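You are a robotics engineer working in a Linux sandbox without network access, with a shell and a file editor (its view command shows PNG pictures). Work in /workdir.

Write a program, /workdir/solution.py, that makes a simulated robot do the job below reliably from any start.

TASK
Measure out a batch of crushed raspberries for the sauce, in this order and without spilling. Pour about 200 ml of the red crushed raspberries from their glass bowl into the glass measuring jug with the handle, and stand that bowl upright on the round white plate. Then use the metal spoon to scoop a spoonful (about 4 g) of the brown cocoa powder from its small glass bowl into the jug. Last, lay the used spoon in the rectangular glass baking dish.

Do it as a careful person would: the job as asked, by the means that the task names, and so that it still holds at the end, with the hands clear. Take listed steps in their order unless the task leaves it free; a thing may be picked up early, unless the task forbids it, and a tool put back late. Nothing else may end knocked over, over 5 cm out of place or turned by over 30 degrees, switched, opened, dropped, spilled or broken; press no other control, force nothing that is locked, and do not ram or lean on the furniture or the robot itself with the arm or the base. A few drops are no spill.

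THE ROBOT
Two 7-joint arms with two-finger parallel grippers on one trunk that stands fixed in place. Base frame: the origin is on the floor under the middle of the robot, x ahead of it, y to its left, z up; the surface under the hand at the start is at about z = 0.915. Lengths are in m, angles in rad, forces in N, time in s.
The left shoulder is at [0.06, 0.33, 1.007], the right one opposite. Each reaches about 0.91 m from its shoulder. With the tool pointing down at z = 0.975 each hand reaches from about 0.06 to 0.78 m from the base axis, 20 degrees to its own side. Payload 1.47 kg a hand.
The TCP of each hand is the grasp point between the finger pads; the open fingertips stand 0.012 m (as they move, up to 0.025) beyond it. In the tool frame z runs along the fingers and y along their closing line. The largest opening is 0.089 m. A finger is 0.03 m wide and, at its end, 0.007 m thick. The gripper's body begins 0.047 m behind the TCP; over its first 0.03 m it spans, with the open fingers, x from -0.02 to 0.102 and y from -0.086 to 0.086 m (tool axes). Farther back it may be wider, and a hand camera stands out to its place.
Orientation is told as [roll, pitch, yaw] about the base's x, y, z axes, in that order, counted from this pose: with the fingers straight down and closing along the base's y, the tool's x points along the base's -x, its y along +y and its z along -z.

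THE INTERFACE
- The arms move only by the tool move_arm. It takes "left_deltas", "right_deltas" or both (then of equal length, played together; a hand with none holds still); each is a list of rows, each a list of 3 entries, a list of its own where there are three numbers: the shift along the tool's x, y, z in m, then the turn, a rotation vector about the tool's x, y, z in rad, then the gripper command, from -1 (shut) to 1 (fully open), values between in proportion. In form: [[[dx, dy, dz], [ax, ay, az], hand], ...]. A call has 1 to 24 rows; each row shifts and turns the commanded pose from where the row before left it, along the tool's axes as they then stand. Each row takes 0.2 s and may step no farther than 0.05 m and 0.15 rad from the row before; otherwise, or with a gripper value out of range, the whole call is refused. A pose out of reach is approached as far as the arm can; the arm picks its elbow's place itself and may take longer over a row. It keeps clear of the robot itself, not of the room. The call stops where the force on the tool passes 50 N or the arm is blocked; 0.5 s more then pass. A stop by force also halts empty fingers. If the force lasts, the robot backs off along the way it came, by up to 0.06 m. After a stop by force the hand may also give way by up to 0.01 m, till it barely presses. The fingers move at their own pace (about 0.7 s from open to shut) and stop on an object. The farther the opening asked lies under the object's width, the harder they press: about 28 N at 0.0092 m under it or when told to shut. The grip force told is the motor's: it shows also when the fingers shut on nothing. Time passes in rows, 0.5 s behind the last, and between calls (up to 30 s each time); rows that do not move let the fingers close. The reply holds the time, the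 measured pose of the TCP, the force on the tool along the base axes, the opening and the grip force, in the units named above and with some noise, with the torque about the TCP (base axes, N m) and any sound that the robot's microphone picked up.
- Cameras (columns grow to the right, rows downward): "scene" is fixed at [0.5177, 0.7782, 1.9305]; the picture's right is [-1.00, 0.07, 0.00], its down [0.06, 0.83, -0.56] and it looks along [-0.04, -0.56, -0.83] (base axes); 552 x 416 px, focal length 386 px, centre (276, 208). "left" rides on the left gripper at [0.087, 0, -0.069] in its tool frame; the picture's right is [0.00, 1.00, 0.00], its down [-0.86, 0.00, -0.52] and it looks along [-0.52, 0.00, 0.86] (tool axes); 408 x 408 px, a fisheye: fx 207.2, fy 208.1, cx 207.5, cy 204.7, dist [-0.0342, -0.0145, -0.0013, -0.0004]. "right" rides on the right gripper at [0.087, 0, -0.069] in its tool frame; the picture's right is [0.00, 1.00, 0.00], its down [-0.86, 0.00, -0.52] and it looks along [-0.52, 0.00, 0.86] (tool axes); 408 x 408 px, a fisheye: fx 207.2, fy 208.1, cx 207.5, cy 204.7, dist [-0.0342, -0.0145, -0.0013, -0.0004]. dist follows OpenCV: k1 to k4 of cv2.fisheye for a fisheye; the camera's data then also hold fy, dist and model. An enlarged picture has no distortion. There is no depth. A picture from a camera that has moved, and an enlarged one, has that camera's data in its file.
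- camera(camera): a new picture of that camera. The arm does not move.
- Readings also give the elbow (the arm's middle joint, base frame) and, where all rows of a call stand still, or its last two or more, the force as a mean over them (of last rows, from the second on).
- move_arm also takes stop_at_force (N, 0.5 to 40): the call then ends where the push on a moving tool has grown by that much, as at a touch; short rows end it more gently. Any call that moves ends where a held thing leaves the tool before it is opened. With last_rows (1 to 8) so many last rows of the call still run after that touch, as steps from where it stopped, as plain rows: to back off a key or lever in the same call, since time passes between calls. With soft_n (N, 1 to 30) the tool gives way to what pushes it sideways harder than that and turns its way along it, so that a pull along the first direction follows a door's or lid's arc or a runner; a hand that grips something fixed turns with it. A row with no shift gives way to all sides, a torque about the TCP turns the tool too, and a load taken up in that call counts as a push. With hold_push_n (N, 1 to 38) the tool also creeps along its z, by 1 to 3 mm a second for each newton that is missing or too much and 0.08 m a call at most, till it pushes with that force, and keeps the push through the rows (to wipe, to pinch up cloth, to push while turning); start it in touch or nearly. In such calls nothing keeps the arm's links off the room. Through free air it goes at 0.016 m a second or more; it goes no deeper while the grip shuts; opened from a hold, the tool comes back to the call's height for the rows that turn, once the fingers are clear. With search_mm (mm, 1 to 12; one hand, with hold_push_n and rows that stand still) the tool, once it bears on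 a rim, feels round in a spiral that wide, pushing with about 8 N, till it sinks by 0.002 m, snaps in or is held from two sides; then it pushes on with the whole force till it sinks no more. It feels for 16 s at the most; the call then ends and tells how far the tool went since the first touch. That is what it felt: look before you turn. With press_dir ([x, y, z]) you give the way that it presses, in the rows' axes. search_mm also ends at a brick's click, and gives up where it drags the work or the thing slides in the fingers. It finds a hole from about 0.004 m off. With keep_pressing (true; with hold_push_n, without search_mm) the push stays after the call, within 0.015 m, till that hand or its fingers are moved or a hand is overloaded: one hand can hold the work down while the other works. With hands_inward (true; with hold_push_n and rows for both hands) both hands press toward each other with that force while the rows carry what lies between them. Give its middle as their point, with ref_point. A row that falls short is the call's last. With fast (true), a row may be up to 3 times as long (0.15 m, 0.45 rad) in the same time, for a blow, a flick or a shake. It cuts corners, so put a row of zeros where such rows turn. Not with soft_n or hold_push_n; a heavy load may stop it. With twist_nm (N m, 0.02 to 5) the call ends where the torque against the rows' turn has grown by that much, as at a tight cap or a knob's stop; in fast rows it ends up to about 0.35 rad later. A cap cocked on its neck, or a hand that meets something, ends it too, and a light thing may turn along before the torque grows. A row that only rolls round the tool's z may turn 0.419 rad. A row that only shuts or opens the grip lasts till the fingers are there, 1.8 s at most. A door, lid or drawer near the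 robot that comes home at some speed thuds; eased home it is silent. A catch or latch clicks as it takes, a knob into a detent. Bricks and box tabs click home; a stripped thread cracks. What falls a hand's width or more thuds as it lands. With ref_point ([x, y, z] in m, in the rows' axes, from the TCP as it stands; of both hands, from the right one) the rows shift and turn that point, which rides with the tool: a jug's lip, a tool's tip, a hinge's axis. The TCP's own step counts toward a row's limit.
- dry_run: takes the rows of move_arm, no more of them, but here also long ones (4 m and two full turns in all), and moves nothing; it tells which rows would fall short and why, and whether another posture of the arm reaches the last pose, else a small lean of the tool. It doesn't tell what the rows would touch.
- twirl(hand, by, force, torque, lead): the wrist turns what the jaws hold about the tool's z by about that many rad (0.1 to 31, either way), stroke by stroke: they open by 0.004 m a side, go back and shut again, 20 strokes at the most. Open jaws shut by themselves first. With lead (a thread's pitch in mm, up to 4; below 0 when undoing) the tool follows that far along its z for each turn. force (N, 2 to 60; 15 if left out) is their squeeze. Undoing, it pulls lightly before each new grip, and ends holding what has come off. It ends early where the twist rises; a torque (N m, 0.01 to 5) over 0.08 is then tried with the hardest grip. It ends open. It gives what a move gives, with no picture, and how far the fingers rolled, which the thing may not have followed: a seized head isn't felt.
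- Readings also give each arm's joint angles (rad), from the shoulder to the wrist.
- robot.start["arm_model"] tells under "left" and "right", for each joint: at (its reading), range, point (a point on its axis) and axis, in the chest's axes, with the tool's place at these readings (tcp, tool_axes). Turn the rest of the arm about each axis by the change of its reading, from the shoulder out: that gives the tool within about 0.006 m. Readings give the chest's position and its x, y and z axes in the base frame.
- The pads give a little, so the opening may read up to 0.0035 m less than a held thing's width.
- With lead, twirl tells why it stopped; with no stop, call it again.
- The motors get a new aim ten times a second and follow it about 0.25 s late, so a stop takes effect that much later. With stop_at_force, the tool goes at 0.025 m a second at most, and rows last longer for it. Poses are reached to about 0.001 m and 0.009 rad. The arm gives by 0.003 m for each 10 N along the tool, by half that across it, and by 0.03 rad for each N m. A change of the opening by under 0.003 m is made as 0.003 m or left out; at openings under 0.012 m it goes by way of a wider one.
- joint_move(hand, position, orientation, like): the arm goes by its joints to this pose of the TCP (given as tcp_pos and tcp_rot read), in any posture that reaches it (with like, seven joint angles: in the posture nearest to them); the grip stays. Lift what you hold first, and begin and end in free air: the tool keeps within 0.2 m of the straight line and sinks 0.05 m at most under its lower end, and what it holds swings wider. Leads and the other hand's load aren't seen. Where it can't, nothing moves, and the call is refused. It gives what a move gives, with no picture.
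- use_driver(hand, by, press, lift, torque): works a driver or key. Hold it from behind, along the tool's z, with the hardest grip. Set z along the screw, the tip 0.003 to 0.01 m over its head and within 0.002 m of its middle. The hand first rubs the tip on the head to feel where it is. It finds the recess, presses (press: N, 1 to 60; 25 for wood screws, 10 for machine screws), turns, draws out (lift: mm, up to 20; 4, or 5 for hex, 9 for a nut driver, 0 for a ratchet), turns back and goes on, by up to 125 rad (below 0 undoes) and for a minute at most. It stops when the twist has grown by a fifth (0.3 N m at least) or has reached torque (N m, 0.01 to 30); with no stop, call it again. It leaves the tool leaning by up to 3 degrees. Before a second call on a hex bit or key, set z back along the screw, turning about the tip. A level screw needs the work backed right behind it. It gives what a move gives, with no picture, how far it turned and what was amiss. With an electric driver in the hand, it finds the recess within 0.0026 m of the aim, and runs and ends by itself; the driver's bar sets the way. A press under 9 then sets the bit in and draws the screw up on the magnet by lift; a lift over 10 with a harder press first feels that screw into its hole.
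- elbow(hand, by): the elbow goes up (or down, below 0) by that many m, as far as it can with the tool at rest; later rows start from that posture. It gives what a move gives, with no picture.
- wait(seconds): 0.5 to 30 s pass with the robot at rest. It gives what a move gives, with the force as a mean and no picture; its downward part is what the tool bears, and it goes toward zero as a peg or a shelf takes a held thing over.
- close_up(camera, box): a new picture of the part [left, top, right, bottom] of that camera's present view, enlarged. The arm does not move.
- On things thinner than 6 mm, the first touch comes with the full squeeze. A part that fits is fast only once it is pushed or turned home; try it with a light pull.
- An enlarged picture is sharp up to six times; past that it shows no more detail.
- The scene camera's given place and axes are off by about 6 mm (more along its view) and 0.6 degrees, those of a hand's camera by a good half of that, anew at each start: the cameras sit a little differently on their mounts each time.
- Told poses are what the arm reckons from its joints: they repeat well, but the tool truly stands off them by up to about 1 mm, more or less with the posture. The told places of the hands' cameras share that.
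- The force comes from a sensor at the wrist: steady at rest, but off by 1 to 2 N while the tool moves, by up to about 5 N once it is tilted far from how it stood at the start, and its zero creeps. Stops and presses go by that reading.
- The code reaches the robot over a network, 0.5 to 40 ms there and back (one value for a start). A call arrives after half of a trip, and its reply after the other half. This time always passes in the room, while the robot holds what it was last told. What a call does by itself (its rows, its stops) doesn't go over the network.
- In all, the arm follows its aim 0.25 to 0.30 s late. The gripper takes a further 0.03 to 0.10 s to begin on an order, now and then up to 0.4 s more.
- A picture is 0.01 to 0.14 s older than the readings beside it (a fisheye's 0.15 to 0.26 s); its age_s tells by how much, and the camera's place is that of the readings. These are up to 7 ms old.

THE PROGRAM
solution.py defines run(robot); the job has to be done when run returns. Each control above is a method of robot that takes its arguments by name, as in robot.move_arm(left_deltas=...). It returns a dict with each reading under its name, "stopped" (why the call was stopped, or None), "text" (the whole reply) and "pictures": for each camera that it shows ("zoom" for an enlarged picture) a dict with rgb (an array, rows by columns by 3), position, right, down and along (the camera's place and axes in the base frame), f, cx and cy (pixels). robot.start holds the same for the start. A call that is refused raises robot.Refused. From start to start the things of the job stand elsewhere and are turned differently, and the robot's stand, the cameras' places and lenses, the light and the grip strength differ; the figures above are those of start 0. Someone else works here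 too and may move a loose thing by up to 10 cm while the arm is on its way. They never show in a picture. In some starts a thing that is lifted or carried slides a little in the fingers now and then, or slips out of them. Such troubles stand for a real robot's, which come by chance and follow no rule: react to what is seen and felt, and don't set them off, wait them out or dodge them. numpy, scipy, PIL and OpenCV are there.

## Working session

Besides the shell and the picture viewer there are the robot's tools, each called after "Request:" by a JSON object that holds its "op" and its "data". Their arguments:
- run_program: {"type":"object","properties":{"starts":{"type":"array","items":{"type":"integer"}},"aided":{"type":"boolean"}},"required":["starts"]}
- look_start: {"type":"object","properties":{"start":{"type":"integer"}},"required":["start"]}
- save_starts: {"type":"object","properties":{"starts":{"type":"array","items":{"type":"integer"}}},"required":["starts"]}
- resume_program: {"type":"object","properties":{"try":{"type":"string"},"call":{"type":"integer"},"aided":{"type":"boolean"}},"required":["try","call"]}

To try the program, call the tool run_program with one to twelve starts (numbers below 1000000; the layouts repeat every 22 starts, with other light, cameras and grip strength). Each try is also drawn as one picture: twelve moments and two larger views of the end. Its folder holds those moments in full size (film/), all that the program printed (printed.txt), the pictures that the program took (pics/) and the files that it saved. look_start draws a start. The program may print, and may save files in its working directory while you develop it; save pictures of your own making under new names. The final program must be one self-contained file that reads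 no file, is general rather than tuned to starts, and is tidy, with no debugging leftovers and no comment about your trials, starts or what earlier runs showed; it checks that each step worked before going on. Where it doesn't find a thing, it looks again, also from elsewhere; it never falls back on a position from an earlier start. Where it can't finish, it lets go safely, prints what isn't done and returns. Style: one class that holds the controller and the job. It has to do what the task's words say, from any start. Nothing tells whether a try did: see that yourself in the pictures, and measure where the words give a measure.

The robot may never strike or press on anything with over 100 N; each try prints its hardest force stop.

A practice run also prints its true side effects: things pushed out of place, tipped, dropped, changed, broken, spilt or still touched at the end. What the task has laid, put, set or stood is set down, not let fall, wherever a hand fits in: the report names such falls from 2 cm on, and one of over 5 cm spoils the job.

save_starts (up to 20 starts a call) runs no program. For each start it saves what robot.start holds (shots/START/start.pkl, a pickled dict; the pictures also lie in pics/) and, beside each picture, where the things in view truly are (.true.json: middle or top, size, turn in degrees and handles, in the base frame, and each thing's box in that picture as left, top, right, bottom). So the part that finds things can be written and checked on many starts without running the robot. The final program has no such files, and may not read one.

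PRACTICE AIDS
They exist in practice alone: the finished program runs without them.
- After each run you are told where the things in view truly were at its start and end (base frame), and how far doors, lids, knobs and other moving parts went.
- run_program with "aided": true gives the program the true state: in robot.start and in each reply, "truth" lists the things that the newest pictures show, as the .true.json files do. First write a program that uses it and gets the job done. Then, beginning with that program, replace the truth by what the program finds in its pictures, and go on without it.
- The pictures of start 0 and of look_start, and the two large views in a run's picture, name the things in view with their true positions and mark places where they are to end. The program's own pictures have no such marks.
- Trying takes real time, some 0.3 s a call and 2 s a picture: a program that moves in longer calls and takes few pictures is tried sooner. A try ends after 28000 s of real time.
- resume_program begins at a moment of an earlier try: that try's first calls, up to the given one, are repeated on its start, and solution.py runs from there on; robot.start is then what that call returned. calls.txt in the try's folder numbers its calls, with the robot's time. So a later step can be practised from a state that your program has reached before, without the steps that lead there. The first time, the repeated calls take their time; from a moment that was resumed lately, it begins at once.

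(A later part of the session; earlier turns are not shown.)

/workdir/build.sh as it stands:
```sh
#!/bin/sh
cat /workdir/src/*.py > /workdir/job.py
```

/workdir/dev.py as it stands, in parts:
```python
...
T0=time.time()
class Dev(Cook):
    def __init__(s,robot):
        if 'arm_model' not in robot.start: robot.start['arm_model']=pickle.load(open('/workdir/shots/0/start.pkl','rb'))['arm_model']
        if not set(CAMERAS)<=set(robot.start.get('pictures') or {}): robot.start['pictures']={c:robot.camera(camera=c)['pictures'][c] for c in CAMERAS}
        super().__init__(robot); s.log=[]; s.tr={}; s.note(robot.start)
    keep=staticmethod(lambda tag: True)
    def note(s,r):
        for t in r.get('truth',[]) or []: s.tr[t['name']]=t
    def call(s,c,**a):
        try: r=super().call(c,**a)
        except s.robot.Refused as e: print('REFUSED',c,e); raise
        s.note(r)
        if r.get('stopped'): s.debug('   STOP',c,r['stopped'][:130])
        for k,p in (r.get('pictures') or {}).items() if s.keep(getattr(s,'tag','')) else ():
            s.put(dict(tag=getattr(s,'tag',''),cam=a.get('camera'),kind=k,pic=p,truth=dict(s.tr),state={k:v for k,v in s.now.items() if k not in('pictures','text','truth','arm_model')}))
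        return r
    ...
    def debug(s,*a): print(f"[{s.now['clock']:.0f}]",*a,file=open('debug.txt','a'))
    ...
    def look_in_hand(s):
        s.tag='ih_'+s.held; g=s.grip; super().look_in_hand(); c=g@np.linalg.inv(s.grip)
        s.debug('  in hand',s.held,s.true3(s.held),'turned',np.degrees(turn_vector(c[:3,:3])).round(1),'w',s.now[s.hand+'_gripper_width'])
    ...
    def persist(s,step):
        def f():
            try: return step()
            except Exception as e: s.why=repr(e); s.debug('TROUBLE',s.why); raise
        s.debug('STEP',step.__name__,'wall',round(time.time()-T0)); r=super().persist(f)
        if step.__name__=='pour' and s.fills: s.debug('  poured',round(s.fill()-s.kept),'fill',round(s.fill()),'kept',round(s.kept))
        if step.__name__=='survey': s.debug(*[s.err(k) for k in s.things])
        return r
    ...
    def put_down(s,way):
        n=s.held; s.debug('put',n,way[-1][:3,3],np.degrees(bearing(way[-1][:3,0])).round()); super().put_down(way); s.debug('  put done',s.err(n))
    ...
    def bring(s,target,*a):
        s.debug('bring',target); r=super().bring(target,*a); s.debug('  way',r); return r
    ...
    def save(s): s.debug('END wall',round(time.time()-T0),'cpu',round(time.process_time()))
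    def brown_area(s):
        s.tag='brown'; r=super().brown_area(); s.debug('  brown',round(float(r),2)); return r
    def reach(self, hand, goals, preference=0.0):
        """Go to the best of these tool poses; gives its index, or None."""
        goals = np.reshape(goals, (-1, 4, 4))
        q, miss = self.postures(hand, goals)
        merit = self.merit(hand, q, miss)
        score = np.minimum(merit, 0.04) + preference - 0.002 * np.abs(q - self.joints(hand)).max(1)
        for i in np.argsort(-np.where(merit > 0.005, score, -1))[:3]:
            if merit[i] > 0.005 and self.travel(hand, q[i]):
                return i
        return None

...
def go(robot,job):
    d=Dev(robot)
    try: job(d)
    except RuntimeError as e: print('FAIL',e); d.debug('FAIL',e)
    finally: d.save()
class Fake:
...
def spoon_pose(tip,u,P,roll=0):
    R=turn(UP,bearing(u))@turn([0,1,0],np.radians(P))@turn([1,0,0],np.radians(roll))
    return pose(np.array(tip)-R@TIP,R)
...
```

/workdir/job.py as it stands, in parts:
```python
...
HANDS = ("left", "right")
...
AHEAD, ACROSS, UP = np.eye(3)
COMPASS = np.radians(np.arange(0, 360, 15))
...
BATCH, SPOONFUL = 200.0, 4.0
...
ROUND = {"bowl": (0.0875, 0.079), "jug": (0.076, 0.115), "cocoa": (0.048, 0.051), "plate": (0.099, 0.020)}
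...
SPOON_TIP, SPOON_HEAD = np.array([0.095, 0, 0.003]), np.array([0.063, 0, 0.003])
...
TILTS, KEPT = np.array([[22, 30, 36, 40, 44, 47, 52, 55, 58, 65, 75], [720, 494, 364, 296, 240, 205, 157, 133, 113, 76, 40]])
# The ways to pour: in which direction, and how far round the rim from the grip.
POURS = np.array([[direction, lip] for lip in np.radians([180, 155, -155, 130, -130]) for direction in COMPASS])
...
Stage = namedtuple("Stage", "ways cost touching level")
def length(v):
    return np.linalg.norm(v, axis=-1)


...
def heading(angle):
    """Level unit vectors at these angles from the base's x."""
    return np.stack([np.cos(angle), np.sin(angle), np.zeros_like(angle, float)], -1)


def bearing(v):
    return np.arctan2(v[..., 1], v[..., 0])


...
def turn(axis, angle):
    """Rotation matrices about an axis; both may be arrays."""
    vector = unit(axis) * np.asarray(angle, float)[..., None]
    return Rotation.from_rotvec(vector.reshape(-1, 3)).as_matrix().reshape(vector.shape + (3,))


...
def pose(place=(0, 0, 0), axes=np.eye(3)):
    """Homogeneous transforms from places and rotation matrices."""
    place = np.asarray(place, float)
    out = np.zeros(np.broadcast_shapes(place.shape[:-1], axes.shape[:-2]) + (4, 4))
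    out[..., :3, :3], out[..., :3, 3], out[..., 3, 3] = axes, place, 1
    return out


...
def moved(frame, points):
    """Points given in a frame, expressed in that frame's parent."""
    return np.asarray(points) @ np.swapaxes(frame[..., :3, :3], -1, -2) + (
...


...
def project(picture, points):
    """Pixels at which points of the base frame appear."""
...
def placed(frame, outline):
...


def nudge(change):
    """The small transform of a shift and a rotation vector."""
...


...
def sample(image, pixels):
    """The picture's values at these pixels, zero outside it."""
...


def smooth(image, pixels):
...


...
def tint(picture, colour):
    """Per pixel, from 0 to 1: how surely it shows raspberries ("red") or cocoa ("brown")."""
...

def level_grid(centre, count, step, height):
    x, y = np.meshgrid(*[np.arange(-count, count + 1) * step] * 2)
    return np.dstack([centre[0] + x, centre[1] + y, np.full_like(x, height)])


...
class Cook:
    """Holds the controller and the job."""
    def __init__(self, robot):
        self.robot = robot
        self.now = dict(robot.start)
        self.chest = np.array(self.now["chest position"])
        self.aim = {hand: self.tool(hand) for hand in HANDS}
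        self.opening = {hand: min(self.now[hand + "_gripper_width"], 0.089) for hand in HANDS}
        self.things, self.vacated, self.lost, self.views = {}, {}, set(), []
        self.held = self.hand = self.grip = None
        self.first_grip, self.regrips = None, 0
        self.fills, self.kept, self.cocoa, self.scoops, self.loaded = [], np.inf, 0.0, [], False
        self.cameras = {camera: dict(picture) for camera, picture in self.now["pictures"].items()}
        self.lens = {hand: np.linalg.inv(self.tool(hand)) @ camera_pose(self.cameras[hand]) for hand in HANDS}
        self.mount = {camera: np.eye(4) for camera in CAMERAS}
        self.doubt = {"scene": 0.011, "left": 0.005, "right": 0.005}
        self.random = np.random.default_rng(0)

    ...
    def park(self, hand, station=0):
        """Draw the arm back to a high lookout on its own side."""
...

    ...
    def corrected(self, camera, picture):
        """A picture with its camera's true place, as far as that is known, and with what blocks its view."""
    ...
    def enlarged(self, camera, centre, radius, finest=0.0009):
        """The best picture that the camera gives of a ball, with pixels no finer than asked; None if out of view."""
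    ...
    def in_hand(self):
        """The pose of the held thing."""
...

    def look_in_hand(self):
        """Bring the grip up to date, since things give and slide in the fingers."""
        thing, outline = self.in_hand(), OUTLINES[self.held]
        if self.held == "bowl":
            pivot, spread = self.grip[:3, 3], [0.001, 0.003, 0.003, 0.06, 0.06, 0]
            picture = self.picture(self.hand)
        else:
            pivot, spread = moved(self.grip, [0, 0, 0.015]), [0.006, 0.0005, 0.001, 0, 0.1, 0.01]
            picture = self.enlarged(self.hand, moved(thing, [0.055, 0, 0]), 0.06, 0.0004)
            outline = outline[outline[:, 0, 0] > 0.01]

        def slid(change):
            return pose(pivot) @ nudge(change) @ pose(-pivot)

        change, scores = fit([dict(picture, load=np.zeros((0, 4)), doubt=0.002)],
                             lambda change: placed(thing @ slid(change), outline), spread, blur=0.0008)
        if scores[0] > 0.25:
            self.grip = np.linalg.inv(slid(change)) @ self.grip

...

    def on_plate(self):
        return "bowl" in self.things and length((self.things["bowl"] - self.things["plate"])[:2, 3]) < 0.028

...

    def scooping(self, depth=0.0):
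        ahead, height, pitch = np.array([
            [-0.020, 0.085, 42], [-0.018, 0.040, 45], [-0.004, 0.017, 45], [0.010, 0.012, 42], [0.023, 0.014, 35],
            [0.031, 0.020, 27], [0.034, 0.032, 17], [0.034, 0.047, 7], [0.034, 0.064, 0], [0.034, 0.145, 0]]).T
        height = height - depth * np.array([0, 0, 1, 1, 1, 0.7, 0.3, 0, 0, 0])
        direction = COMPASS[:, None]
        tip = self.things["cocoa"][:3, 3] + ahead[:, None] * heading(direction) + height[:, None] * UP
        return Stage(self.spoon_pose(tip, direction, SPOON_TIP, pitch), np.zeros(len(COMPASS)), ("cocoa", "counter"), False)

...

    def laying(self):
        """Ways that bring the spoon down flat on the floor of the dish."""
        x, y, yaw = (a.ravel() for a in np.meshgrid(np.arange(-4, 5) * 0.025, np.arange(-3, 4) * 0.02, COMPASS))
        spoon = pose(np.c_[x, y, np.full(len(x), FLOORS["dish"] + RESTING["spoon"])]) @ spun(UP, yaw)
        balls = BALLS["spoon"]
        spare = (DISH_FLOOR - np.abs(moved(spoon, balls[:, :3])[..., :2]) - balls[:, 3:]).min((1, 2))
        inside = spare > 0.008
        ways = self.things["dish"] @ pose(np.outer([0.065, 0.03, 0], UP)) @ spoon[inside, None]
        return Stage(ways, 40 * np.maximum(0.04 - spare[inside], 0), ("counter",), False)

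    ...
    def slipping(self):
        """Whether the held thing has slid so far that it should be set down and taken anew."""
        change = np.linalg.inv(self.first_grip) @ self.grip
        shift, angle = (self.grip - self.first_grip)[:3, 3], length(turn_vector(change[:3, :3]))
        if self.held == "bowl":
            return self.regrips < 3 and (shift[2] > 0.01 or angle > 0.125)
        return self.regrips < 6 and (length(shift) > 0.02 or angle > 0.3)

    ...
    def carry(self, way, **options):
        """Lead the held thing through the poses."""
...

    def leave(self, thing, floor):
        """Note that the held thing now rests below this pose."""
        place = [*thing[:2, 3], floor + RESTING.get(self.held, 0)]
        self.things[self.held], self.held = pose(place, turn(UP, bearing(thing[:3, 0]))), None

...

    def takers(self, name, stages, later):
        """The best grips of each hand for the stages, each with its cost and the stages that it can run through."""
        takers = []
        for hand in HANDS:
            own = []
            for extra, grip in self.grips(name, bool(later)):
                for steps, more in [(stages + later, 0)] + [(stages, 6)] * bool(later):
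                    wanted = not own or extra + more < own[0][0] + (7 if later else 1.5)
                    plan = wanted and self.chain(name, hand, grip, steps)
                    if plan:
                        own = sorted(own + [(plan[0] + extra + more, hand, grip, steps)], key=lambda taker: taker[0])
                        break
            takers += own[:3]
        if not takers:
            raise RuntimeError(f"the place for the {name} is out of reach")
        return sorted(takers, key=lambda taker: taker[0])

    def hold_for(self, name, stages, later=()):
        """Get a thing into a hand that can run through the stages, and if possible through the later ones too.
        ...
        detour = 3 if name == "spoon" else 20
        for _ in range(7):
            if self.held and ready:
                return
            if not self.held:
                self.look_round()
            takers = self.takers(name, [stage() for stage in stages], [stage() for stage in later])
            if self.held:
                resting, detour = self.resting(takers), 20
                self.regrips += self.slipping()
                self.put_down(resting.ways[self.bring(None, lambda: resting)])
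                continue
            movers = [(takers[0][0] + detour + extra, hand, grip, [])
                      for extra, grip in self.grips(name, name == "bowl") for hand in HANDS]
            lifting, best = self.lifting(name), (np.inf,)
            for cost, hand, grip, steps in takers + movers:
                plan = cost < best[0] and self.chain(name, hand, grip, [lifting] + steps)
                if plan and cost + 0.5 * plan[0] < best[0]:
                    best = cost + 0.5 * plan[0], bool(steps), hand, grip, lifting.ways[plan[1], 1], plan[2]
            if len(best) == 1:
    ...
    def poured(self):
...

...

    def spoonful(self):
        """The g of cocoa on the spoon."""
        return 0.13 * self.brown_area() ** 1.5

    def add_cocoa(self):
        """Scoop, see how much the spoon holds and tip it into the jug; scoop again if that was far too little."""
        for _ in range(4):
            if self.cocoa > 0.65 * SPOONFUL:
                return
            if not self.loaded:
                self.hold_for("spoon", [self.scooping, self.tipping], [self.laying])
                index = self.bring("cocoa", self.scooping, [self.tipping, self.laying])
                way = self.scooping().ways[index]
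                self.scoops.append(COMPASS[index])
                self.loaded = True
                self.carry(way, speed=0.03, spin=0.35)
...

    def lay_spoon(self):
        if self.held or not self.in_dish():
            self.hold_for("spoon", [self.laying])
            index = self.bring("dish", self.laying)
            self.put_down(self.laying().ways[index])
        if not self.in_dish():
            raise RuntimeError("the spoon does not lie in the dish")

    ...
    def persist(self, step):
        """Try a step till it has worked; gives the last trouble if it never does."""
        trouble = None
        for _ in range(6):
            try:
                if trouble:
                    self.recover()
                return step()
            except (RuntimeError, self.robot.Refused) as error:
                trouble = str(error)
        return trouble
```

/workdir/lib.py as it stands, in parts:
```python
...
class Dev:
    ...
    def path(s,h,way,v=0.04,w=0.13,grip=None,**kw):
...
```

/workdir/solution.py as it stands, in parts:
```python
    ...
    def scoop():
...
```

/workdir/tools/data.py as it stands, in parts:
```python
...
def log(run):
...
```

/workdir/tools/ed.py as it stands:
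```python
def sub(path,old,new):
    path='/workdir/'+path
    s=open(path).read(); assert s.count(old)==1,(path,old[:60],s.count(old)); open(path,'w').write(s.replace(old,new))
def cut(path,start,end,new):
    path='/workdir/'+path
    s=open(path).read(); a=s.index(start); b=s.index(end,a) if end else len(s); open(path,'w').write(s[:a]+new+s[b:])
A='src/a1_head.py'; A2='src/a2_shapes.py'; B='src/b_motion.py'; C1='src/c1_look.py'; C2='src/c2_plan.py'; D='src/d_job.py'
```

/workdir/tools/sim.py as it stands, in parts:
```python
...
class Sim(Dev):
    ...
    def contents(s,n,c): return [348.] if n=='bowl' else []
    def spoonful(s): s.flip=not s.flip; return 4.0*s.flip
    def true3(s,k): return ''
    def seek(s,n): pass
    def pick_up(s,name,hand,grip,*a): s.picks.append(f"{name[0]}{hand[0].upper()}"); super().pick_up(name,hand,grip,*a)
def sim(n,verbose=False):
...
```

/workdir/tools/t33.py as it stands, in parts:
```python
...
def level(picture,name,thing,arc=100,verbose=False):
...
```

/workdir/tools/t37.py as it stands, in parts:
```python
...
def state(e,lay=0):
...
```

View /workdir/view/a.png

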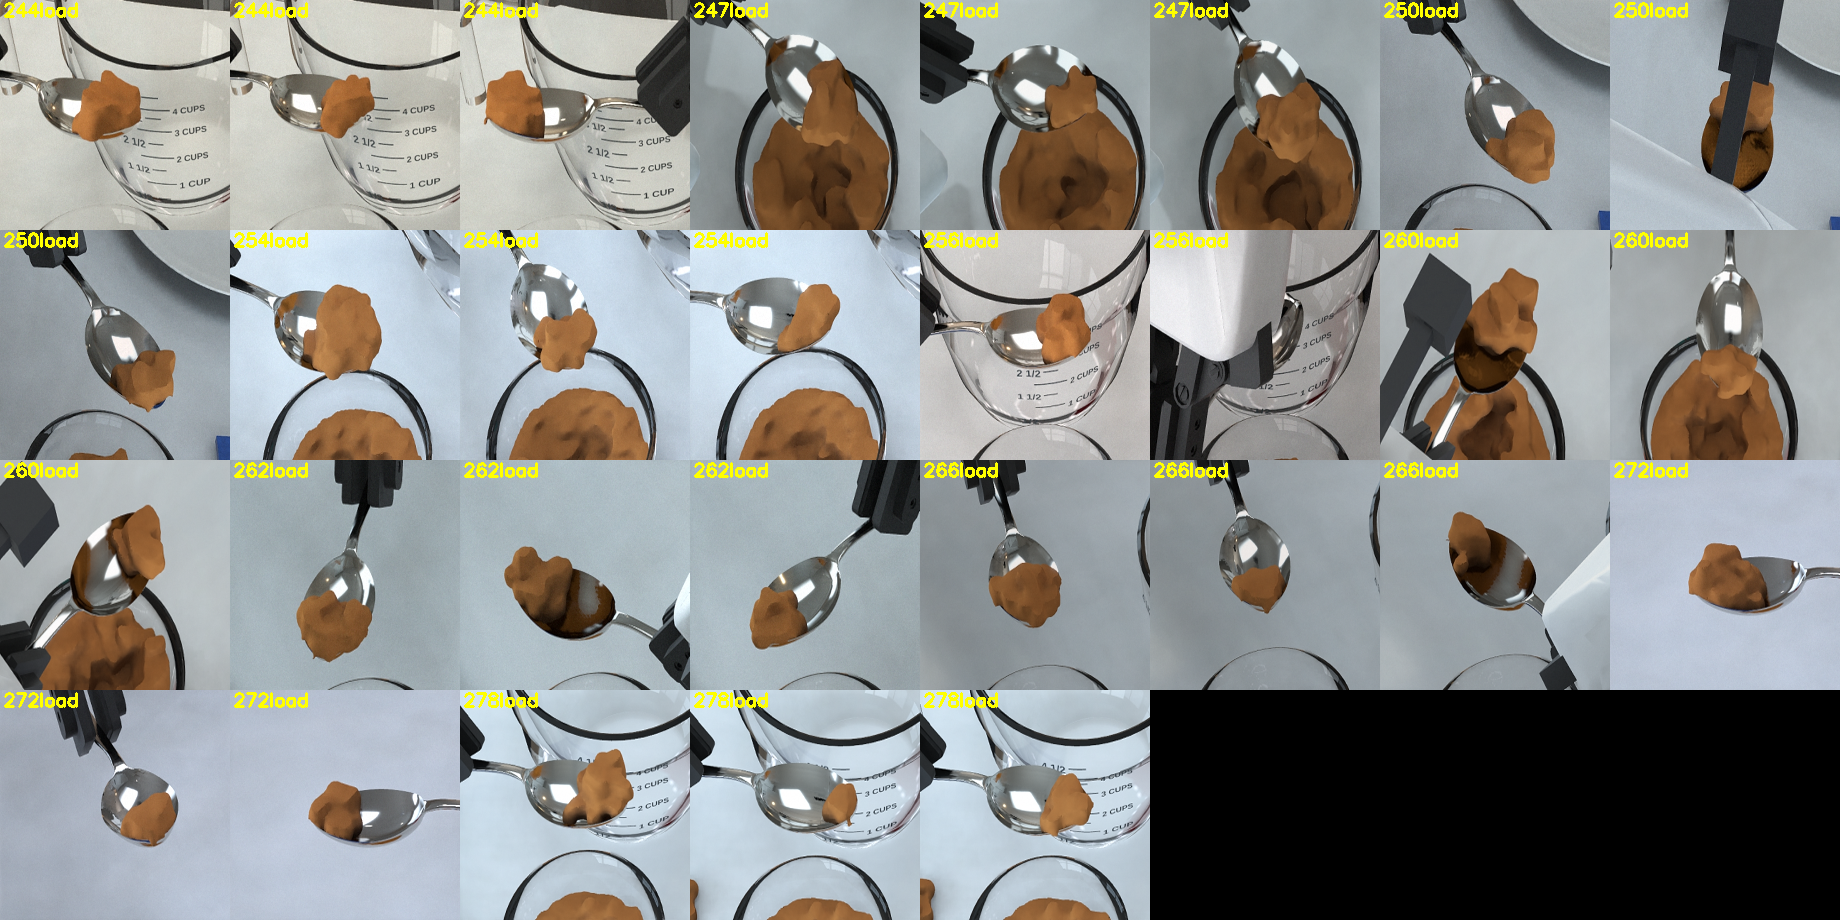

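```bash
cd /workdir; for r in 031_start222 031_start225 031_start226 031_start228 031_start234 031_start235 032_start244 032_start247 032_start250 032_start254 032_start256 032_start260 032_start262 032_start266 032_start272 032_start278; do echo $r $(grep -A6 "bring None" runs/$r/debug.txt | grep " way " | awk '{printf "%d(%d) ", $3, $3/24}'); done; grep "in hand" runs/032_start256/debug.txt | head -12;  grep "in hand" runs/032_start247/debug.txt | head -32
```

```text
031_start222 9(0)
031_start225 46(1)
031_start226 231(9) 52(2)
031_start228 1(0) 18(0)
031_start234 52(2) 149(6)
031_start235 32(1) 50(2)
032_start244 8(0)
032_start247 26(1) 26(1) 25(1)
032_start250 44(1)
032_start254 8(0) 8(0) 7(0)
032_start256 53(2) 6(0)
032_start260 52(2)
032_start262 53(2)
032_start266 8(0)
032_start272 44(1)
032_start278 53(2)
[51]   in hand spoon err=[0.1 2.9 1.3] tilt est 1.0 true 1 turned [-0.   1.   0.3] w 0.0087
[55]   in hand spoon err=[-0.1  3.6  1.4] tilt est 48.9 true 47 turned [0.  6.9 0.1] w 0.0084
[66]   in hand spoon err=[-0.4  3.1  2.4] tilt est 1.4 true 4 turned [-0.  -1.4 -0.5] w 0.0084
[66]   in hand spoon err=[-0.1  3.2  2.4] tilt est 1.4 true 4 turned [-0.  -0.   0.2] w 0.0084
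[69]   in hand spoon err=[0.  3.6 2.1] tilt est 0.7 true 3 turned [0.  0.7 0.5] w 0.0084
[79]   in hand spoon err=[0.3 2.9 4.5] tilt est 7.7 true 6 turned [ 0.   7.7 -0.2] w 0.0081
[79]   in hand spoon err=[0.2 2.1 4.8] tilt est 8.2 true 6 turned [0.  0.5 0.1] w 0.0081
[85]   in hand spoon err=[0.2 6.7 5.7] tilt est 46.6 true 42 turned [-0.   4.6 -0. ] w 0.0076
[85]   in hand spoon err=[-0.1  6.7  5.8] tilt est 46.7 true 42 turned [ 0.   0.2 -0.2] w 0.0076
[86]   in hand spoon err=[-0.2  5.6  5. ] tilt est 46.8 true 42 turned [-0.  -0.1 -0.2] w 0.0076
[93]   in hand spoon err=[-1.2  0.4  8. ] tilt est 0.0 true 5 turned [ 0.  -0.  -0.3] w 0.0076
[122]   in hand spoon err=[-0.2  4.1 -0. ] tilt est 0.0 true 4 turned [ 0. -0. -0.] w 0.0095
[66]   in hand spoon err=[-1.2 -1.3  1.4] tilt est 0.8 true 1 turned [ 0.   0.8 -0.3] w 0.0088
[74]   in hand spoon err=[ 2.9 -0.4  2.3] tilt est 49.4 true 46 turned [ 0.   7.4 -0.1] w 0.008
[86]   in hand spoon err=[ 1.2 -1.8  4.2] tilt est 1.3 true 4 turned [-0.  -1.3  0.3] w 0.008
[86]   in hand spoon err=[ 1.1 -1.9  4.3] tilt est 0.6 true 4 turned [0.  0.6 0.2] w 0.008
[90]   in hand spoon err=[ 1.1 -1.   4.1] tilt est 1.2 true 4 turned [ 0.  -1.2 -0.1] w 0.008
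[100]   in hand spoon err=[ 1.  -2.1  7.5] tilt est 5.2 true 2 turned [0.  5.2 0.1] w 0.0076
[100]   in hand spoon err=[ 1.  -2.1  7.4] tilt est 5.4 true 2 turned [0.  0.2 0.2] w 0.0076
[104]   in hand spoon err=[4.3 1.2 5.6] tilt est 42.0 true 38 turned [0.  0.  0.3] w 0.0076
[115]   in hand spoon err=[ 1.2 -2.6  9.7] tilt est 0.3 true 6 turned [-0.   0.3  0.4] w 0.0069
[115]   in hand spoon err=[ 1.2 -2.3  9.4] tilt est 0.3 true 6 turned [-0.  0. -0.] w 0.0069
[119]   in hand spoon err=[ 0.7 -2.9  9.6] tilt est 0.5 true 7 turned [ 0.  -0.5  0. ] w 0.0069
[129]   in hand spoon err=[-0.3 -2.7  9.5] tilt est 0.7 true 6 turned [ 0.  -0.7 -0.6] w 0.0069
[129]   in hand spoon err=[ 0.8 -2.5  9. ] tilt est 0.7 true 6 turned [ 0.  -0.1  0.2] w 0.0069
[133]   in hand spoon err=[ 5.7 -2.7  7.1] tilt est 42.1 true 36 turned [-0.   0.1 -0.1] w 0.0069
[144]   in hand spoon err=[ 1.2 -3.   7.9] tilt est 8.0 true 4 turned [ 0.  -8.   0.6] w 0.0064
[144]   in hand spoon err=[ 0.9 -3.1  8.4] tilt est 7.7 true 4 turned [-0.   0.3  0.1] w 0.0064
[148]   in hand spoon err=[ 1.4 -2.4  7.3] tilt est 0.8 true 4 turned [ 0.  -0.8  0.1] w 0.0064
[158]   in hand spoon err=[ 1.2 -2.9 10.1] tilt est 10.2 true 4 turned [ 0.  10.2 -0.3] w 0.0064
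```

```bash
cd /workdir/tools; cat > t42.py <<'EOF'
from t37 import *
def ih(d,p,spread):
    thing,outline=d.in_hand(),OUTLINES['spoon']; pivot=moved(d.grip,[0,0,0.015]); outline=outline[outline[:,0,0]>0.01]
    slid=lambda c: pose(pivot)@nudge(c)@pose(-pivot)
    c,s=fit([dict(p,load=np.zeros((0,4)),doubt=0.002)],lambda c:placed(thing@slid(c),outline),spread,blur=0.0008)
    return thing@slid(c),s[0],c
rows=[]
for run in sorted(glob.glob('/workdir/runs/03[12]*')):
    if not os.path.exists(run+'/log.stream'): continue
    k=0
    for e in log(run.split('/')[-1]):
        if e['tag']=='ih_spoon' and e['cam']!='scene':
            k+=1
            if k>6 and run[-3:] not in('228',): continue
            d=state(e); p=d.corrected(e['cam'],e['pic']); t=e['truth']['spoon']
            A,sa,ca=ih(d,p,[0.006,0.0005,0.001,0,0.1,0.01]); B,sb,cb=ih(d,p,[0.006,0.0005,0.001,0.15,0.1,0.01])
            tilt=lambda T: np.degrees(np.arccos(min(1,T[2,2])))
            low=lambda T: (placed(T,OUTLINES['spoon'])[...,2].min()-t['foot_top_z'][0])*1000
            rows.append((int(run[-3:]),t['tilt'],tilt(A),tilt(B),np.degrees(cb[3]),sa,sb,low(A),low(B)))
R=np.array(rows); pickle.dump(R,open('/workdir/view/ih.pkl','wb'))
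np.set_printoptions(precision=2,threshold=99999)
print(R[(R[:,0]==228)|(np.abs(R[:,4])>9)|(R[:,5]<0.6)])
S=R[(R[:,1]>30)&(R[:,0]!=228)]; print(len(S),'low',S[:,7:].mean(0),S[:,7:].std(0)); print(np.quantile(np.abs(R[R[:,0]!=228,4]),[.5,.9,1]))
EOF
python t42.py
```

```text
[[221.    13.     0.01   0.01  -0.     0.     0.     6.99   6.99]
 [221.    13.     0.01   0.01  -0.     0.     0.     6.99   6.99]
 [221.    20.     0.01   0.01  -0.     0.     0.     8.99   8.99]
 [221.    20.     0.01   0.01  -0.     0.     0.     9.99   9.99]
 [222.     7.     7.99   5.67   5.53   0.46   0.71   0.42   6.84]
 [226.     1.     0.17   0.39  -0.35   0.07   0.07   3.18   3.12]
 [226.     1.     0.04   0.24   0.24   0.07   0.07   3.04   3.  ]
 [228.    16.    10.37  19.42 -19.37   0.52   0.57  -1.3    8.55]
 [228.    36.    46.67  46.23  -3.28   0.51   0.48 -15.18 -14.07]
 [228.    21.     2.5   13.61  12.47   0.44   0.46  28.39  23.28]
 [228.    21.     1.95  11.45  10.57   0.42   0.45  27.45  25.15]
 [228.    21.     4.14   4.34  -2.03   0.35   0.34  26.54  26.82]
 [228.    24.     6.18   9.77  -8.06   0.46   0.49  22.66  23.45]
 [228.    18.     7.85  16.21  16.14   0.56   0.73   4.41   9.64]
 [228.    38.    37.11  37.64  13.03   0.49   0.58   7.47  11.44]
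 [228.    18.     2.78   8.54   7.86   0.59   0.63   6.02   5.08]
 [228.    18.     2.71   3.18   1.87   0.61   0.61   6.11   6.21]
 [228.    18.     0.51   4.93   4.93   0.68   0.69   6.86   7.57]
 [228.    18.     0.66   4.63   4.62   0.68   0.69   6.16   6.91]
 [228.    18.     1.68   5.37  -5.18   0.57   0.55  11.    10.13]
 [228.    19.     1.08   4.42   4.32   0.57   0.59   6.47   5.91]
 [228.    19.     1.31   3.85   3.66   0.57   0.59   7.93   7.41]
 [228.    19.     5.59   5.59   0.67   0.28   0.28   0.35   0.42]
 [234.     1.     0.34  10.18   9.93   0.68   0.68   5.51   1.24]
 [235.     1.     4.97  15.89 -15.85   0.35   0.41   4.28   2.98]
 [235.     5.     0.27   7.46  -1.65   0.29   0.48   8.52   1.43]
 [235.    42.    42.16  51.36  13.81   0.52   0.5    8.5   -6.74]
 [247.     4.     1.29   1.52  -0.65   0.57   0.58  11.08  10.89]
 [247.     4.     0.64   0.91   0.71   0.59   0.59  12.24  12.31]
 [247.     4.     1.34   2.35  -2.04   0.56   0.57   9.9   10.14]
 [250.    49.    50.93  51.17   0.01   0.54   0.5    5.78   5.57]
 [250.     2.     0.03   2.25  -2.25   0.59   0.6    7.21   6.9 ]
 [250.     2.     0.32   9.88   9.16   0.6    0.62   7.92   1.78]
 [254.     1.     9.65  11.82   8.41   0.42   0.48  -8.16  -6.29]
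 [254.     1.     9.98  12.17   8.26   0.5    0.54  -8.65  -7.4 ]
 [256.     3.     0.64   2.32   2.22   0.58   0.57   7.03   6.92]
 [260.     1.     2.05  16.84 -15.26   0.55   0.56   0.96  -5.74]
 [260.     1.     1.35  14.76 -13.4    0.56   0.58   1.88  -4.81]
 [260.     1.     0.88  15.08 -14.05   0.62   0.62   5.53  -3.96]
 [262.     3.     5.36   8.1   -5.96   0.57   0.59   0.21  -0.05]
 [266.     4.     0.19  10.03 -10.02   0.69   0.72  10.47  10.7 ]
 [272.    49.    51.16  51.29   0.71   0.55   0.56   6.48   6.37]]
17 low [7.98 7.04] [1.23 3.67]
[ 1.32  7.94 15.85]
```

```bash
cd /workdir; grep -h -B4 "picked spoon" runs/031_start228/debug.txt | cut -c1-120; for r in runs/03[12]*; do grep -h -B3 "picked spoon" $r/debug.txt | grep -v STOP | tr '\n' ' ' | sed 's/\[[0-9]*\]//g; s/examine spoon//g; s/confirm spoon//g; s/  */ /g; s/--/\n/g' | sed "s/^/${r: -3} /"; echo; done | grep picked | cut -c1-170
```

```text
[69] pick spoon right tool z [ 0.64  0.   -0.77] x [0.77 0.   0.64] yaw -77.0
[73]   examine spoon 0.12 1.85 spoon:[2, 0, 0]y1 shift 4.0
[75]   examine spoon 0.12 1.12 spoon:[3, 4, 0]y3 shift 4.0
[79]    STOP move_arm stopped in row 5 (right hand): the force on the tool changed by as much as was asked; the commande
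[83]   picked spoon 0.0092 27.7 err=[-0.4  2.6  0. ] tilt est 0.0 true 16
--
[124] pick spoon right tool z [ 0.64  0.   -0.77] x [0.77 0.   0.64] yaw 6.0
[129]   examine spoon 0.12 1.54 spoon:[3, 2, 0]y-2 shift 2.0
[131]   examine spoon 0.12 0.69 spoon:[6, -5, 0]y1 shift 8.0
[135]    STOP move_arm stopped in row 4 (right hand): the force on the tool changed by as much as was asked; the command
[139]   picked spoon 0.0085 28.1 err=[ 6.4 -0.6  0. ] tilt est 0.0 true 18
221  0.12 1.27 spoon:[-3, 10, 0]y-1 shift 6.0 0.12 0.74 spoon:[-5, 16, 0]y-2 shift 6.0 picked spoon 0.008 27.7 err=[-7. 14. -0.] tilt est 0.0 true 13 
221  0.12 1.09 spoon:[3, 17, 0]y-6 shift 14.0 0.12 0.6 spoon:[3, 7, 0]y-6 shift 11.0 picked spoon 0.0083 27.8 err=[3.5 6.6 0. ] tilt est 0.0 true 20 
222  0.12 1.37 spoon:[0, 4, 0]y0 shift 10.0 0.12 0.81 spoon:[4, 1, 0]y4 shift 5.0 picked spoon 0.0087 26.0 err=[ 1.7 1.6 -0. ] tilt est 0.0 true 7 
223  0.12 1.22 spoon:[1, 2, 0]y0 shift 6.0 0.12 0.83 spoon:[1, 2, 0]y0 shift 0.0 picked spoon 0.0085 28.1 err=[ 2.3 0.9 -0. ] tilt est 0.0 true 1 
223  0.12 1.74 spoon:[1, 3, 0]y0 shift 2.0 0.12 1.12 spoon:[3, 3, 0]y1 shift 2.0 picked spoon 0.0087 27.8 err=[2.8 3.9 0. ] tilt est 0.0 true 1 
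223  0.12 1.54 spoon:[4, 6, 0]y-4 shift 7.0 0.12 0.8 spoon:[4, 5, 0]y-4 shift 1.0 picked spoon 0.0085 27.7 err=[3.2 0.6 1. ] tilt est 0.0 true 17 
225  0.12 1.1 spoon:[-1, -1, 0]y0 shift 5.0 0.12 0.95 spoon:[-2, -1, 0]y1 shift 1.0 picked spoon 0.0087 21.5 err=[-1.1 -2.4 1. ] tilt est 0.0 true 4 
226  0.12 0.56 spoon:[-3, -3, 0]y2 shift 5.0 0.12 0.56 spoon:[-2, -2, 0]y1 shift 1.0 picked spoon 0.0088 28.2 err=[-1.5 -0.9 1. ] tilt est 0.0 true 1 
226  0.12 1.27 spoon:[-1, -5, 0]y-5 shift 7.0 0.12 0.8 spoon:[-3, 1, 0]y-0 shift 6.0 picked spoon 0.0084 28.6 err=[-5. -2.3 3. ] tilt est 0.0 true 4 
228  0.12 1.85 spoon:[2, 0, 0]y1 shift 4.0 0.12 1.12 spoon:[3, 4, 0]y3 shift 4.0 picked spoon 0.0092 27.7 err=[-0.4 2.6 0. ] tilt est 0.0 true 16 
228  0.12 1.54 spoon:[3, 2, 0]y-2 shift 2.0 0.12 0.69 spoon:[6, -5, 0]y1 shift 8.0 picked spoon 0.0085 28.1 err=[ 6.4 -0.6 0. ] tilt est 0.0 true 18 
234  0.12 2.17 spoon:[1, 4, 0]y0 shift 8.0 0.12 1.26 spoon:[0, 4, 0]y-1 shift 0.0 picked spoon 0.0087 22.4 err=[ 0.4 3.4 -0. ] tilt est 0.0 true 1 
234  0.12 1.49 spoon:[4, -1, 0]y0 shift 5.0 0.12 1.03 spoon:[6, 1, 0]y-4 shift 3.0 picked spoon 0.0087 21.5 err=[ 4. -3.2 -0. ] tilt est 0.0 true 8 
235  0.12 1.78 spoon:[-1, -3, 0]y-1 shift 9.0 0.12 1.13 spoon:[0, -3, 0]y-1 shift 1.0 picked spoon 0.0092 27.9 err=[ 0.2 -3.1 -0. ] tilt est 0.0 true 1 
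235  0.12 1.55 spoon:[2, -3, 0]y1 shift 10.0 0.12 1.2 spoon:[5, 2, 0]y-4 shift 5.0 picked spoon 0.0084 28.2 err=[ 3.5 -1.5 -0. ] tilt est 0.0 true 5 
239  0.12 1.52 spoon:[3, 0, 0]y-1 shift 5.0 0.12 0.91 spoon:[3, 4, 0]y-4 shift 3.0 picked spoon 0.0088 27.6 err=[ 3.6 1.8 -0. ] tilt est 0.0 true 2 
239  0.12 1.21 spoon:[3, 0, 0]y1 shift 1.0 0.12 0.7 spoon:[3, 0, 0]y2 shift 1.0 picked spoon 0.0088 27.5 err=[2.2 2.6 1. ] tilt est 0.0 true 3 
244  True spoon:[2, 1, 0]y-0 True spoon:[1, 2, 0]y-1 picked spoon 0.0088 28.0 err=[2.1 2. 1. ] tilt est 0.0 true 1 
247  True spoon:[-1, -1, 0]y0 True spoon:[0, -2, 0]y0 picked spoon 0.0088 26.7 err=[-1.2 -1.8 1. ] tilt est 0.0 true 1 
250  True spoon:[1, 0, 0]y-0 True spoon:[2, -1, 0]y-0 picked spoon 0.0089 27.6 err=[ 0.9 -1.9 -0. ] tilt est 0.0 true 1 
254  True spoon:[1, 0, 0]y-0 True spoon:[1, 0, 0]y-1 picked spoon 0.0088 27.9 err=[ 1.2 -0.3 -0. ] tilt est 0.0 true 0 
256  True spoon:[-1, 3, 0]y-0 True spoon:[-1, 3, 0]y-1 picked spoon 0.0087 20.5 err=[1. 2.6 1. ] tilt est 0.0 true 1 
256  True spoon:[0, 3, 0]y-0 True spoon:[1, 4, 0]y-0 picked spoon 0.0095 20.2 err=[-0.2 4.1 -0. ] tilt est 0.0 true 4 
260  True spoon:[-2, -3, 0]y0 True spoon:[-1, -2, 0]y0 picked spoon 0.0086 28.2 err=[-1.5 -2.5 -0. ] tilt est 0.0 true 0 
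262  True spoon:[-1, 0, 0]y-0 True spoon:[0, 1, 0]y-0 picked spoon 0.0089 20.3 err=[ 0.9 -0.3 1. ] tilt est 0.0 true 1 
266  True spoon:[0, 5, 0]y-0 True spoon:[0, 5, 0]y-1 picked spoon 0.0085 28.2 err=[ 1.8 3.1 -0. ] tilt est 0.0 true 1 
272  True spoon:[-1, 0, 0]y0 True spoon:[-1, -1, 0]y-0 picked spoon 0.0088 28.3 err=[ 0.2 -1.7 0. ] tilt est 0.0 true 1 
278  True spoon:[-1, 2, 0]y-0 True spoon:[-1, 1, 0]y-0 picked spoon 0.0088 27.8 err=[ 1. 1.3 -0. ] tilt est 0.0 true 0 
```

```bash
cd /workdir/tools; cat > t43.py <<'EOF'
from t37 import *
def ih(d,p,lo,hi,spread=[0.006,0.0005,0.001,0,0.1,0.01],blur=0.0008,mask=False):
    thing,outline=d.in_hand(),OUTLINES['spoon']; pivot=moved(d.grip,[0,0,0.015]); outline=outline[(outline[:,0,0]>lo)&(outline[:,0,0]<hi)]
    slid=lambda c: pose(pivot)@nudge(c)@pose(-pivot)
    c,s=fit([dict(p,load=np.zeros((0,4)),doubt=0.002)],lambda c:placed(thing@slid(c),outline),spread,blur=blur)
    return thing@slid(c),s[0],c
rows=[]
for run in sorted(glob.glob('/workdir/runs/032*')):
    if not os.path.exists(run+'/log.stream'): continue
    L=log(run.split('/')[-1])
    for i,e in enumerate(L[:-1]):
        if e['tag']=='ih_spoon' and L[i+1]['tag']=='load' and e['own']['grip'][0,2]>0:
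            d=state(e); p=d.corrected(e['cam'],e['pic']); t=e['truth']['spoon']
            # the next unloaded fit as the reference
            j=next((j for j in range(i+1,len(L)) if L[j]['tag']=='rest'),None)
            head=lambda T: moved(np.linalg.inv(d.aim[d.hand])@T,SPOON_HEAD)
            ref=moved(np.linalg.inv(L[j]['own']['grip']),SPOON_HEAD) if j else np.full(3,np.nan)
            n=np.linalg.inv(d.grip)[:3,2]
            o=[int(run[-3:]),(head(d.in_hand())-ref)@n*1000]
            for lo,hi in ((0.01,1),(0.01,0.06),(-0.005,0.07)):
                T,s,c=ih(d,p,lo,hi); o+=[(head(T)-ref)@n*1000,s]
            rows.append(o)
np.set_printoptions(precision=1,threshold=99999); print(np.array(rows))
EOF
python t43.py
```

```text
[[244.    3.7   5.2   0.6   2.9   0.7   3.8   0.6]
 [244.    0.6  -0.    0.6   1.3   0.7   0.1   0.6]
 [244.   -1.2   2.1   0.6   0.5   0.7  -0.4   0.6]
 [247.    4.    5.6   0.6   6.9   0.7   5.8   0.6]
 [247.    0.6  -0.1   0.5  -0.3   0.5  -0.1   0.5]
 [247.    2.2  -0.5   0.4  -1.1   0.5  -0.3   0.5]
 [250.   -0.2   0.1   0.6   1.2   0.7   0.3   0.6]
 [250.    nan   nan   0.6   nan   0.8   nan   0.7]
 [250.    nan   nan   0.6   nan   0.8   nan   0.7]
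 [254.   -1.7  11.3   0.4   1.8   0.6   0.8   0.5]
 [254.   -1.2   1.    0.6   2.7   0.8   1.1   0.7]
 [254.   -2.   -1.3   0.7   1.3   0.7  -0.2   0.7]
 [256.    8.7  10.7   0.6  11.8   0.8  10.2   0.7]
 [260.   -0.4   2.2   0.5   1.7   0.7   2.3   0.6]
 [260.   -1.8   3.2   0.6   2.2   0.7   1.    0.7]
 [260.    nan   nan   0.6   nan   0.8   nan   0.7]
 [262.   -2.2   4.6   0.6   1.5   0.7   0.9   0.6]
 [262.    nan   nan   0.6   nan   0.7   nan   0.6]
 [262.    nan   nan   0.7   nan   0.8   nan   0.6]
 [266.    0.7   7.3   0.7   1.7   0.8   4.    0.6]
 [266.    1.8   1.8   0.7   2.    0.7   1.    0.6]
 [266.   -1.9  -1.    0.7   1.1   0.7  -0.2   0.6]
 [272.   -0.9   1.7   0.6   1.6   0.7   0.1   0.7]
 [272.    nan   nan   0.7   nan   0.8   nan   0.7]
 [272.    nan   nan   0.7   nan   0.7   nan   0.7]
 [278.   -0.5  -0.4   0.6   0.9   0.7  -0.1   0.6]
 [278.    nan   nan   0.7   nan   0.6   nan   0.6]
 [278.    nan   nan   0.7   nan   0.8   nan   0.7]]
```

```bash
cd /workdir/tools; cat > e2.py <<'EOF'
from ed import *
sub(B,'self.fills, self.kept, self.cocoa, self.scoops, self.loaded = [], np.inf, 0.0, [], False',
      'self.fills, self.kept = [], np.inf\n        self.cocoa, self.load, self.depth = 0.0, 0.0, 0.0')
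sub(C1,'outline = outline[outline[:, 0, 0] > 0.01]','outline = outline[(outline[:, 0, 0] > 0) & (outline[:, 0, 0] < (0.07 if self.load else 1))]')
cut(C1,'    def brown_area','    def on_plate','''    def spoonful(self):
        """The g of cocoa on the spoon, from the area of its heap; the heap's mirror image is a deeper brown."""
        spoon, step = self.in_hand(), 0.0005
        picture = self.enlarged(self.hand, moved(spoon, SPOON_HEAD), 0.055, step)
        offsets = level_grid([0.012, 0], 84, step, 0)
        pixels = project(picture, moved(spoon, SPOON_HEAD + 0.006 * UP + offsets))
        red, _, blue = np.moveaxis(sample(smooth(picture["rgb"].astype(np.float32), 0.7), pixels), 2, 0)
        brown, paleness = sample(tint(picture, "brown"), pixels) > 0.5, blue / (red + 1)
        on_head = length(offsets / [0.024, 0.015, 1]) < 1
        heap = patch(brown & (paleness > 0.24), on_head)
        if heap.any():
            heap = patch(brown & (np.abs(paleness / np.median(paleness[heap]) - 1.05) < 0.27), on_head)
        return HEAP_WEIGHT * (1e4 * step ** 2 * heap.sum()) ** 2

''')
sub(A2,'''def level_grid(''','''def patch(mask, seat):
    """The solid piece of a mask that covers most of the seat, if any covers a fair part of it."""
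    labels, _ = ndimage.label(ndimage.binary_opening(mask, iterations=5))
    covered = np.bincount(labels[seat], minlength=2)[1:]
    return (labels == 1 + covered.argmax()) & (covered.max() > 0.03 * seat.sum())


def level_grid(''')
sub(A,'# The ways to pour:','# A heap of cocoa on the spoon weighs this many g times the square of its area in square cm.\nHEAP_WEIGHT = 0.048\n# The ways to pour:')
cut(C2,'    def scooping(self','    def laying','''    def scooping(self):
        """Ways that dip the spoon's tip into the cocoa, sweep it to the far wall and lift it out level."""
        ahead, height, pitch, deep = np.array([
            [-0.020, 0.085, 42, 0], [-0.018, 0.040, 45, 0], [-0.004, 0.0155, 45, 1], [0.010, 0.0105, 42, 1],
            [0.023, 0.0125, 35, 1], [0.031, 0.019, 27, 0.7], [0.034, 0.0315, 17, 0.3], [0.034, 0.047, 7, 0],
            [0.034, 0.064, 0, 0], [0.034, 0.145, 0, 0]]).T
        direction = COMPASS[:, None]
        tip = self.things["cocoa"][:3, 3] + ahead[:, None] * heading(direction) + np.outer(height - deep * self.depth, UP)
        return Stage(self.spoon_pose(tip, direction, SPOON_TIP, pitch), np.zeros(len(COMPASS)), ("cocoa", "counter"), False)

    def tipping(self):
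        """Ways that turn the spoon over in the mouth of the jug, best of all head down."""
        ways, cost = [], []
        share = np.array([0, 0.25, 0.5, 0.75, 1, 0.5])
        for pitch, roll, sink, extra in ((95, 0, 0.02, 0), (80, 90, 0.02, 0.1), (80, -90, 0.02, 0.1), (62, 95, 0.015, 0.5),
                                         (62, -95, 0.015, 0.5), (40, 100, 0.01, 1.2), (40, -100, 0.01, 1.2),
                                         (50, 70, 0.015, 2), (50, -70, 0.015, 2)):
            height = ROUND["jug"][1] + 0.03 + np.array([0, 0, -0.5, -1, -1, 0]) * sink + [0, 0, 0, 0, 0, 0.02]
            head = self.things["jug"][:3, 3] + height[:, None] * UP
            ways.append(self.spoon_pose(head, COMPASS[:, None], SPOON_HEAD, share * pitch, share * roll))
            cost.append(np.full(len(COMPASS), extra))
        return Stage(np.concatenate(ways), np.concatenate(cost), ("jug",), True)

''')
sub(D,'return self.regrips < 6 and (length(shift) > 0.02 or angle > 0.3)','return self.regrips < 6 and not self.load and (length(shift) > 0.02 or angle > 0.3)')
sub(D,'self.things[self.held], self.held = pose(place, turn(UP, bearing(thing[:3, 0]))), None','self.things[self.held], self.held, self.load = pose(place, turn(UP, bearing(thing[:3, 0]))), None, 0.0')
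sub(D,'''                resting, detour = self.resting(takers), 20
                self.regrips += self.slipping()
                self.put_down(resting.ways[self.bring(None, lambda: resting)])
''','''                self.regrips, detour = self.regrips + self.slipping(), 20
                self.set_aside(takers)
''')
sub(D,'''    def takers(self''','''    def set_aside(self, takers):
        resting = self.resting(takers)
        self.put_down(resting.ways[self.bring(None, lambda: resting)])

    def takers(self''')
cut(D,'    def spoonful','    def lay_spoon','''    def scoop(self):
        """Dip the spoon; if it comes up with too much or too little, lay that back and dip less deep or deeper."""
        self.hold_for("spoon", [self.scooping, self.tipping], [self.laying])
        index = self.bring("cocoa", self.scooping, [self.tipping, self.laying])
        for attempt in range(5):
            if attempt:
                self.carry(self.scooping().ways[index, -2:0:-1], speed=0.04, spin=0.4)
            self.carry(self.scooping().ways[index, 1:], speed=0.03, spin=0.35)
            self.load = SPOONFUL
            self.look_in_hand()
            self.load = self.spoonful()
            lacking = SPOONFUL - self.cocoa - self.load
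            if abs(lacking) < 0.75 + 0.15 * attempt:
                return
            self.depth = np.clip(self.depth + 0.0016 * lacking, -0.008, 0.005)

    def tip(self):
        """Turn the spoon over in the jug; shake it there if some cocoa stays on."""
        index = self.bring("jug", self.tipping, [self.laying])
        self.load = self.spoonful()
        for shake in (0.0, 0.015, 0.025, 0.035):
            way = self.tipping().ways[index]
            self.carry(way[:-1], speed=0.05, spin=0.5)
            self.carry([pose(shake * UP) @ way[-2], way[-2]] * 4, speed=0.2)
            self.carry([way[-1], way[0]], speed=0.05, spin=0.6)
            self.look_in_hand()
            left = min(self.spoonful(), self.load)
            self.cocoa, self.load = self.cocoa + self.load - left, left
            if left < 0.1:
                break
        self.load = 0.0

    def add_cocoa(self):
        for _ in range(3):
            if not self.load:
                self.scoop()
            if self.load:
                self.tip()
            if self.cocoa > 0.65 * SPOONFUL:
                return
        raise RuntimeError("the spoon brings up too little cocoa")

''')
cut(D,'                trouble = str(error)','','''                trouble = str(error)
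        return trouble

    def let_go(self):
        """Set down whatever is still held, and draw the hands back."""
        if self.held:
            self.set_aside([(0, self.hand, self.grip, [])])
        for hand in HANDS:
            self.park(hand)

    def work(self):
        steps = {"finding the things": self.survey, "pouring the raspberries": self.pour,
                 "standing the bowl on the plate": self.stand_bowl, "adding the cocoa": self.add_cocoa,
                 "laying the spoon in the dish": self.lay_spoon}
        for number, step in enumerate(steps.values()):
            trouble = self.persist(step)
            if trouble:
                print(f"Stopped: {trouble}. Not done: {', '.join(list(steps)[number:])}.")
                break
        else:
            print(f"Done: the jug holds about {self.poured():.0f} ml of raspberries and {self.cocoa:.1f} g of cocoa.")
        if self.persist(self.let_go) and self.held:
            print(f"The {self.held} could not be set down and is still held.")


def run(robot):
    Cook(robot).work()
''')
EOF
python e2.py; cd ..; ./build.sh; python - <<'EOF'
s=open('/workdir/dev.py').read()
a=s.index("    def brown_area(s):"); b=s.index("    def reach(")
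s=s[:a]+'''    def spoonful(s):
        s.tag='brown'; r=super().spoonful(); s.debug('  spoonful',round(float(r),2),'depth',round(float(s.depth),4),'cocoa',round(float(s.cocoa),2)); return r
'''+s[b:]
s=s.replace("        try: r=super().call(c,**a)","        if time.time()-T0>s.WALL: raise KeyboardInterrupt\n        try: r=super().call(c,**a)").replace("    keep=staticmethod","    WALL=2400\n    keep=staticmethod")
s=s.replace("    finally: d.save()","    except KeyboardInterrupt: print('WALL TIME'); d.debug('WALL TIME')\n    finally: d.save()")
open('/workdir/dev.py','w').write(s)
s=open('/workdir/tools/sim.py').read()
s=s.replace("    def spoonful(s): s.flip=not s.flip; return 4.0*s.flip","    def spoonful(s): s.flip+=1; return 4.0*(s.flip%3>0)\n    def bring(s,t,*a):\n        r=super().bring(t,*a)\n        if t=='jug' and s.held=='spoon': s.picks.append(f'tip{r//24}')\n        return r")
open('/workdir/tools/sim.py','w').write(s)
EOF
cd tools; (python sim.py 0 1 2 3 4 5 6 7 8 9 10 > /tmp/s1 2>&1 &  python sim.py 11 12 13 14 15 16 17 18 19 20 > /tmp/s2 2>&1; wait); cat /tmp/s1 /tmp/s2
```

```text
0 bL sR sL tip0 []  calls 75 clock 143 shorts 0 twist 1.2 cpu 11
1 bL sR sR tip0 []  calls 72 clock 141 shorts 0 twist 0.9 cpu 7
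2 bL sR tip1 []  calls 53 clock 104 shorts 0 twist 1.3 cpu 8
3 bL sR sR tip0 sL []  calls 98 clock 171 shorts 0 twist 1.1 cpu 13
4 bL sR sL tip0 []  calls 74 clock 146 shorts 0 twist 1.0 cpu 11
5 bR bR sR tip0 []  calls 80 clock 157 shorts 0 twist 1.0 cpu 9
6 bR bR sR sR tip0 []  calls 95 clock 180 shorts 0 twist 1.0 cpu 10
7 bR bL sR sR tip1 []  calls 96 clock 181 shorts 0 twist 1.0 cpu 11
8 bR sR tip0 []  calls 56 clock 119 shorts 0 twist 1.0 cpu 6
9 bL sR tip0 []  calls 55 clock 111 shorts 0 twist 1.3 cpu 5
10 bR sR sR tip0 []  calls 75 clock 144 shorts 0 twist 0.9 cpu 9
11 bR bR sR sR tip0 []  calls 97 clock 186 shorts 0 twist 1.1 cpu 10
12 bL sR tip0 []  calls 53 clock 106 shorts 0 twist 1.6 cpu 7
13 bL sR sR tip0 []  calls 73 clock 146 shorts 0 twist 1.1 cpu 9
14 bR bL sR tip0 []  calls 76 clock 144 shorts 0 twist 1.0 cpu 8
15 bL sR sL tip0 []  calls 74 clock 145 shorts 0 twist 1.1 cpu 10
16 bL bL sR sL tip2 []  calls 97 clock 178 shorts 0 twist 1.2 cpu 12
17 bR sR sR tip0 []  calls 79 clock 149 shorts 0 twist 0.9 cpu 8
18 bL sR tip0 []  calls 59 clock 115 shorts 0 twist 1.2 cpu 6
19 bR bL sR tip0 []  calls 77 clock 146 shorts 0 twist 1.2 cpu 9
20 bR sR tip0 []  calls 57 clock 119 shorts 0 twist 0.8 cpu 8
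```

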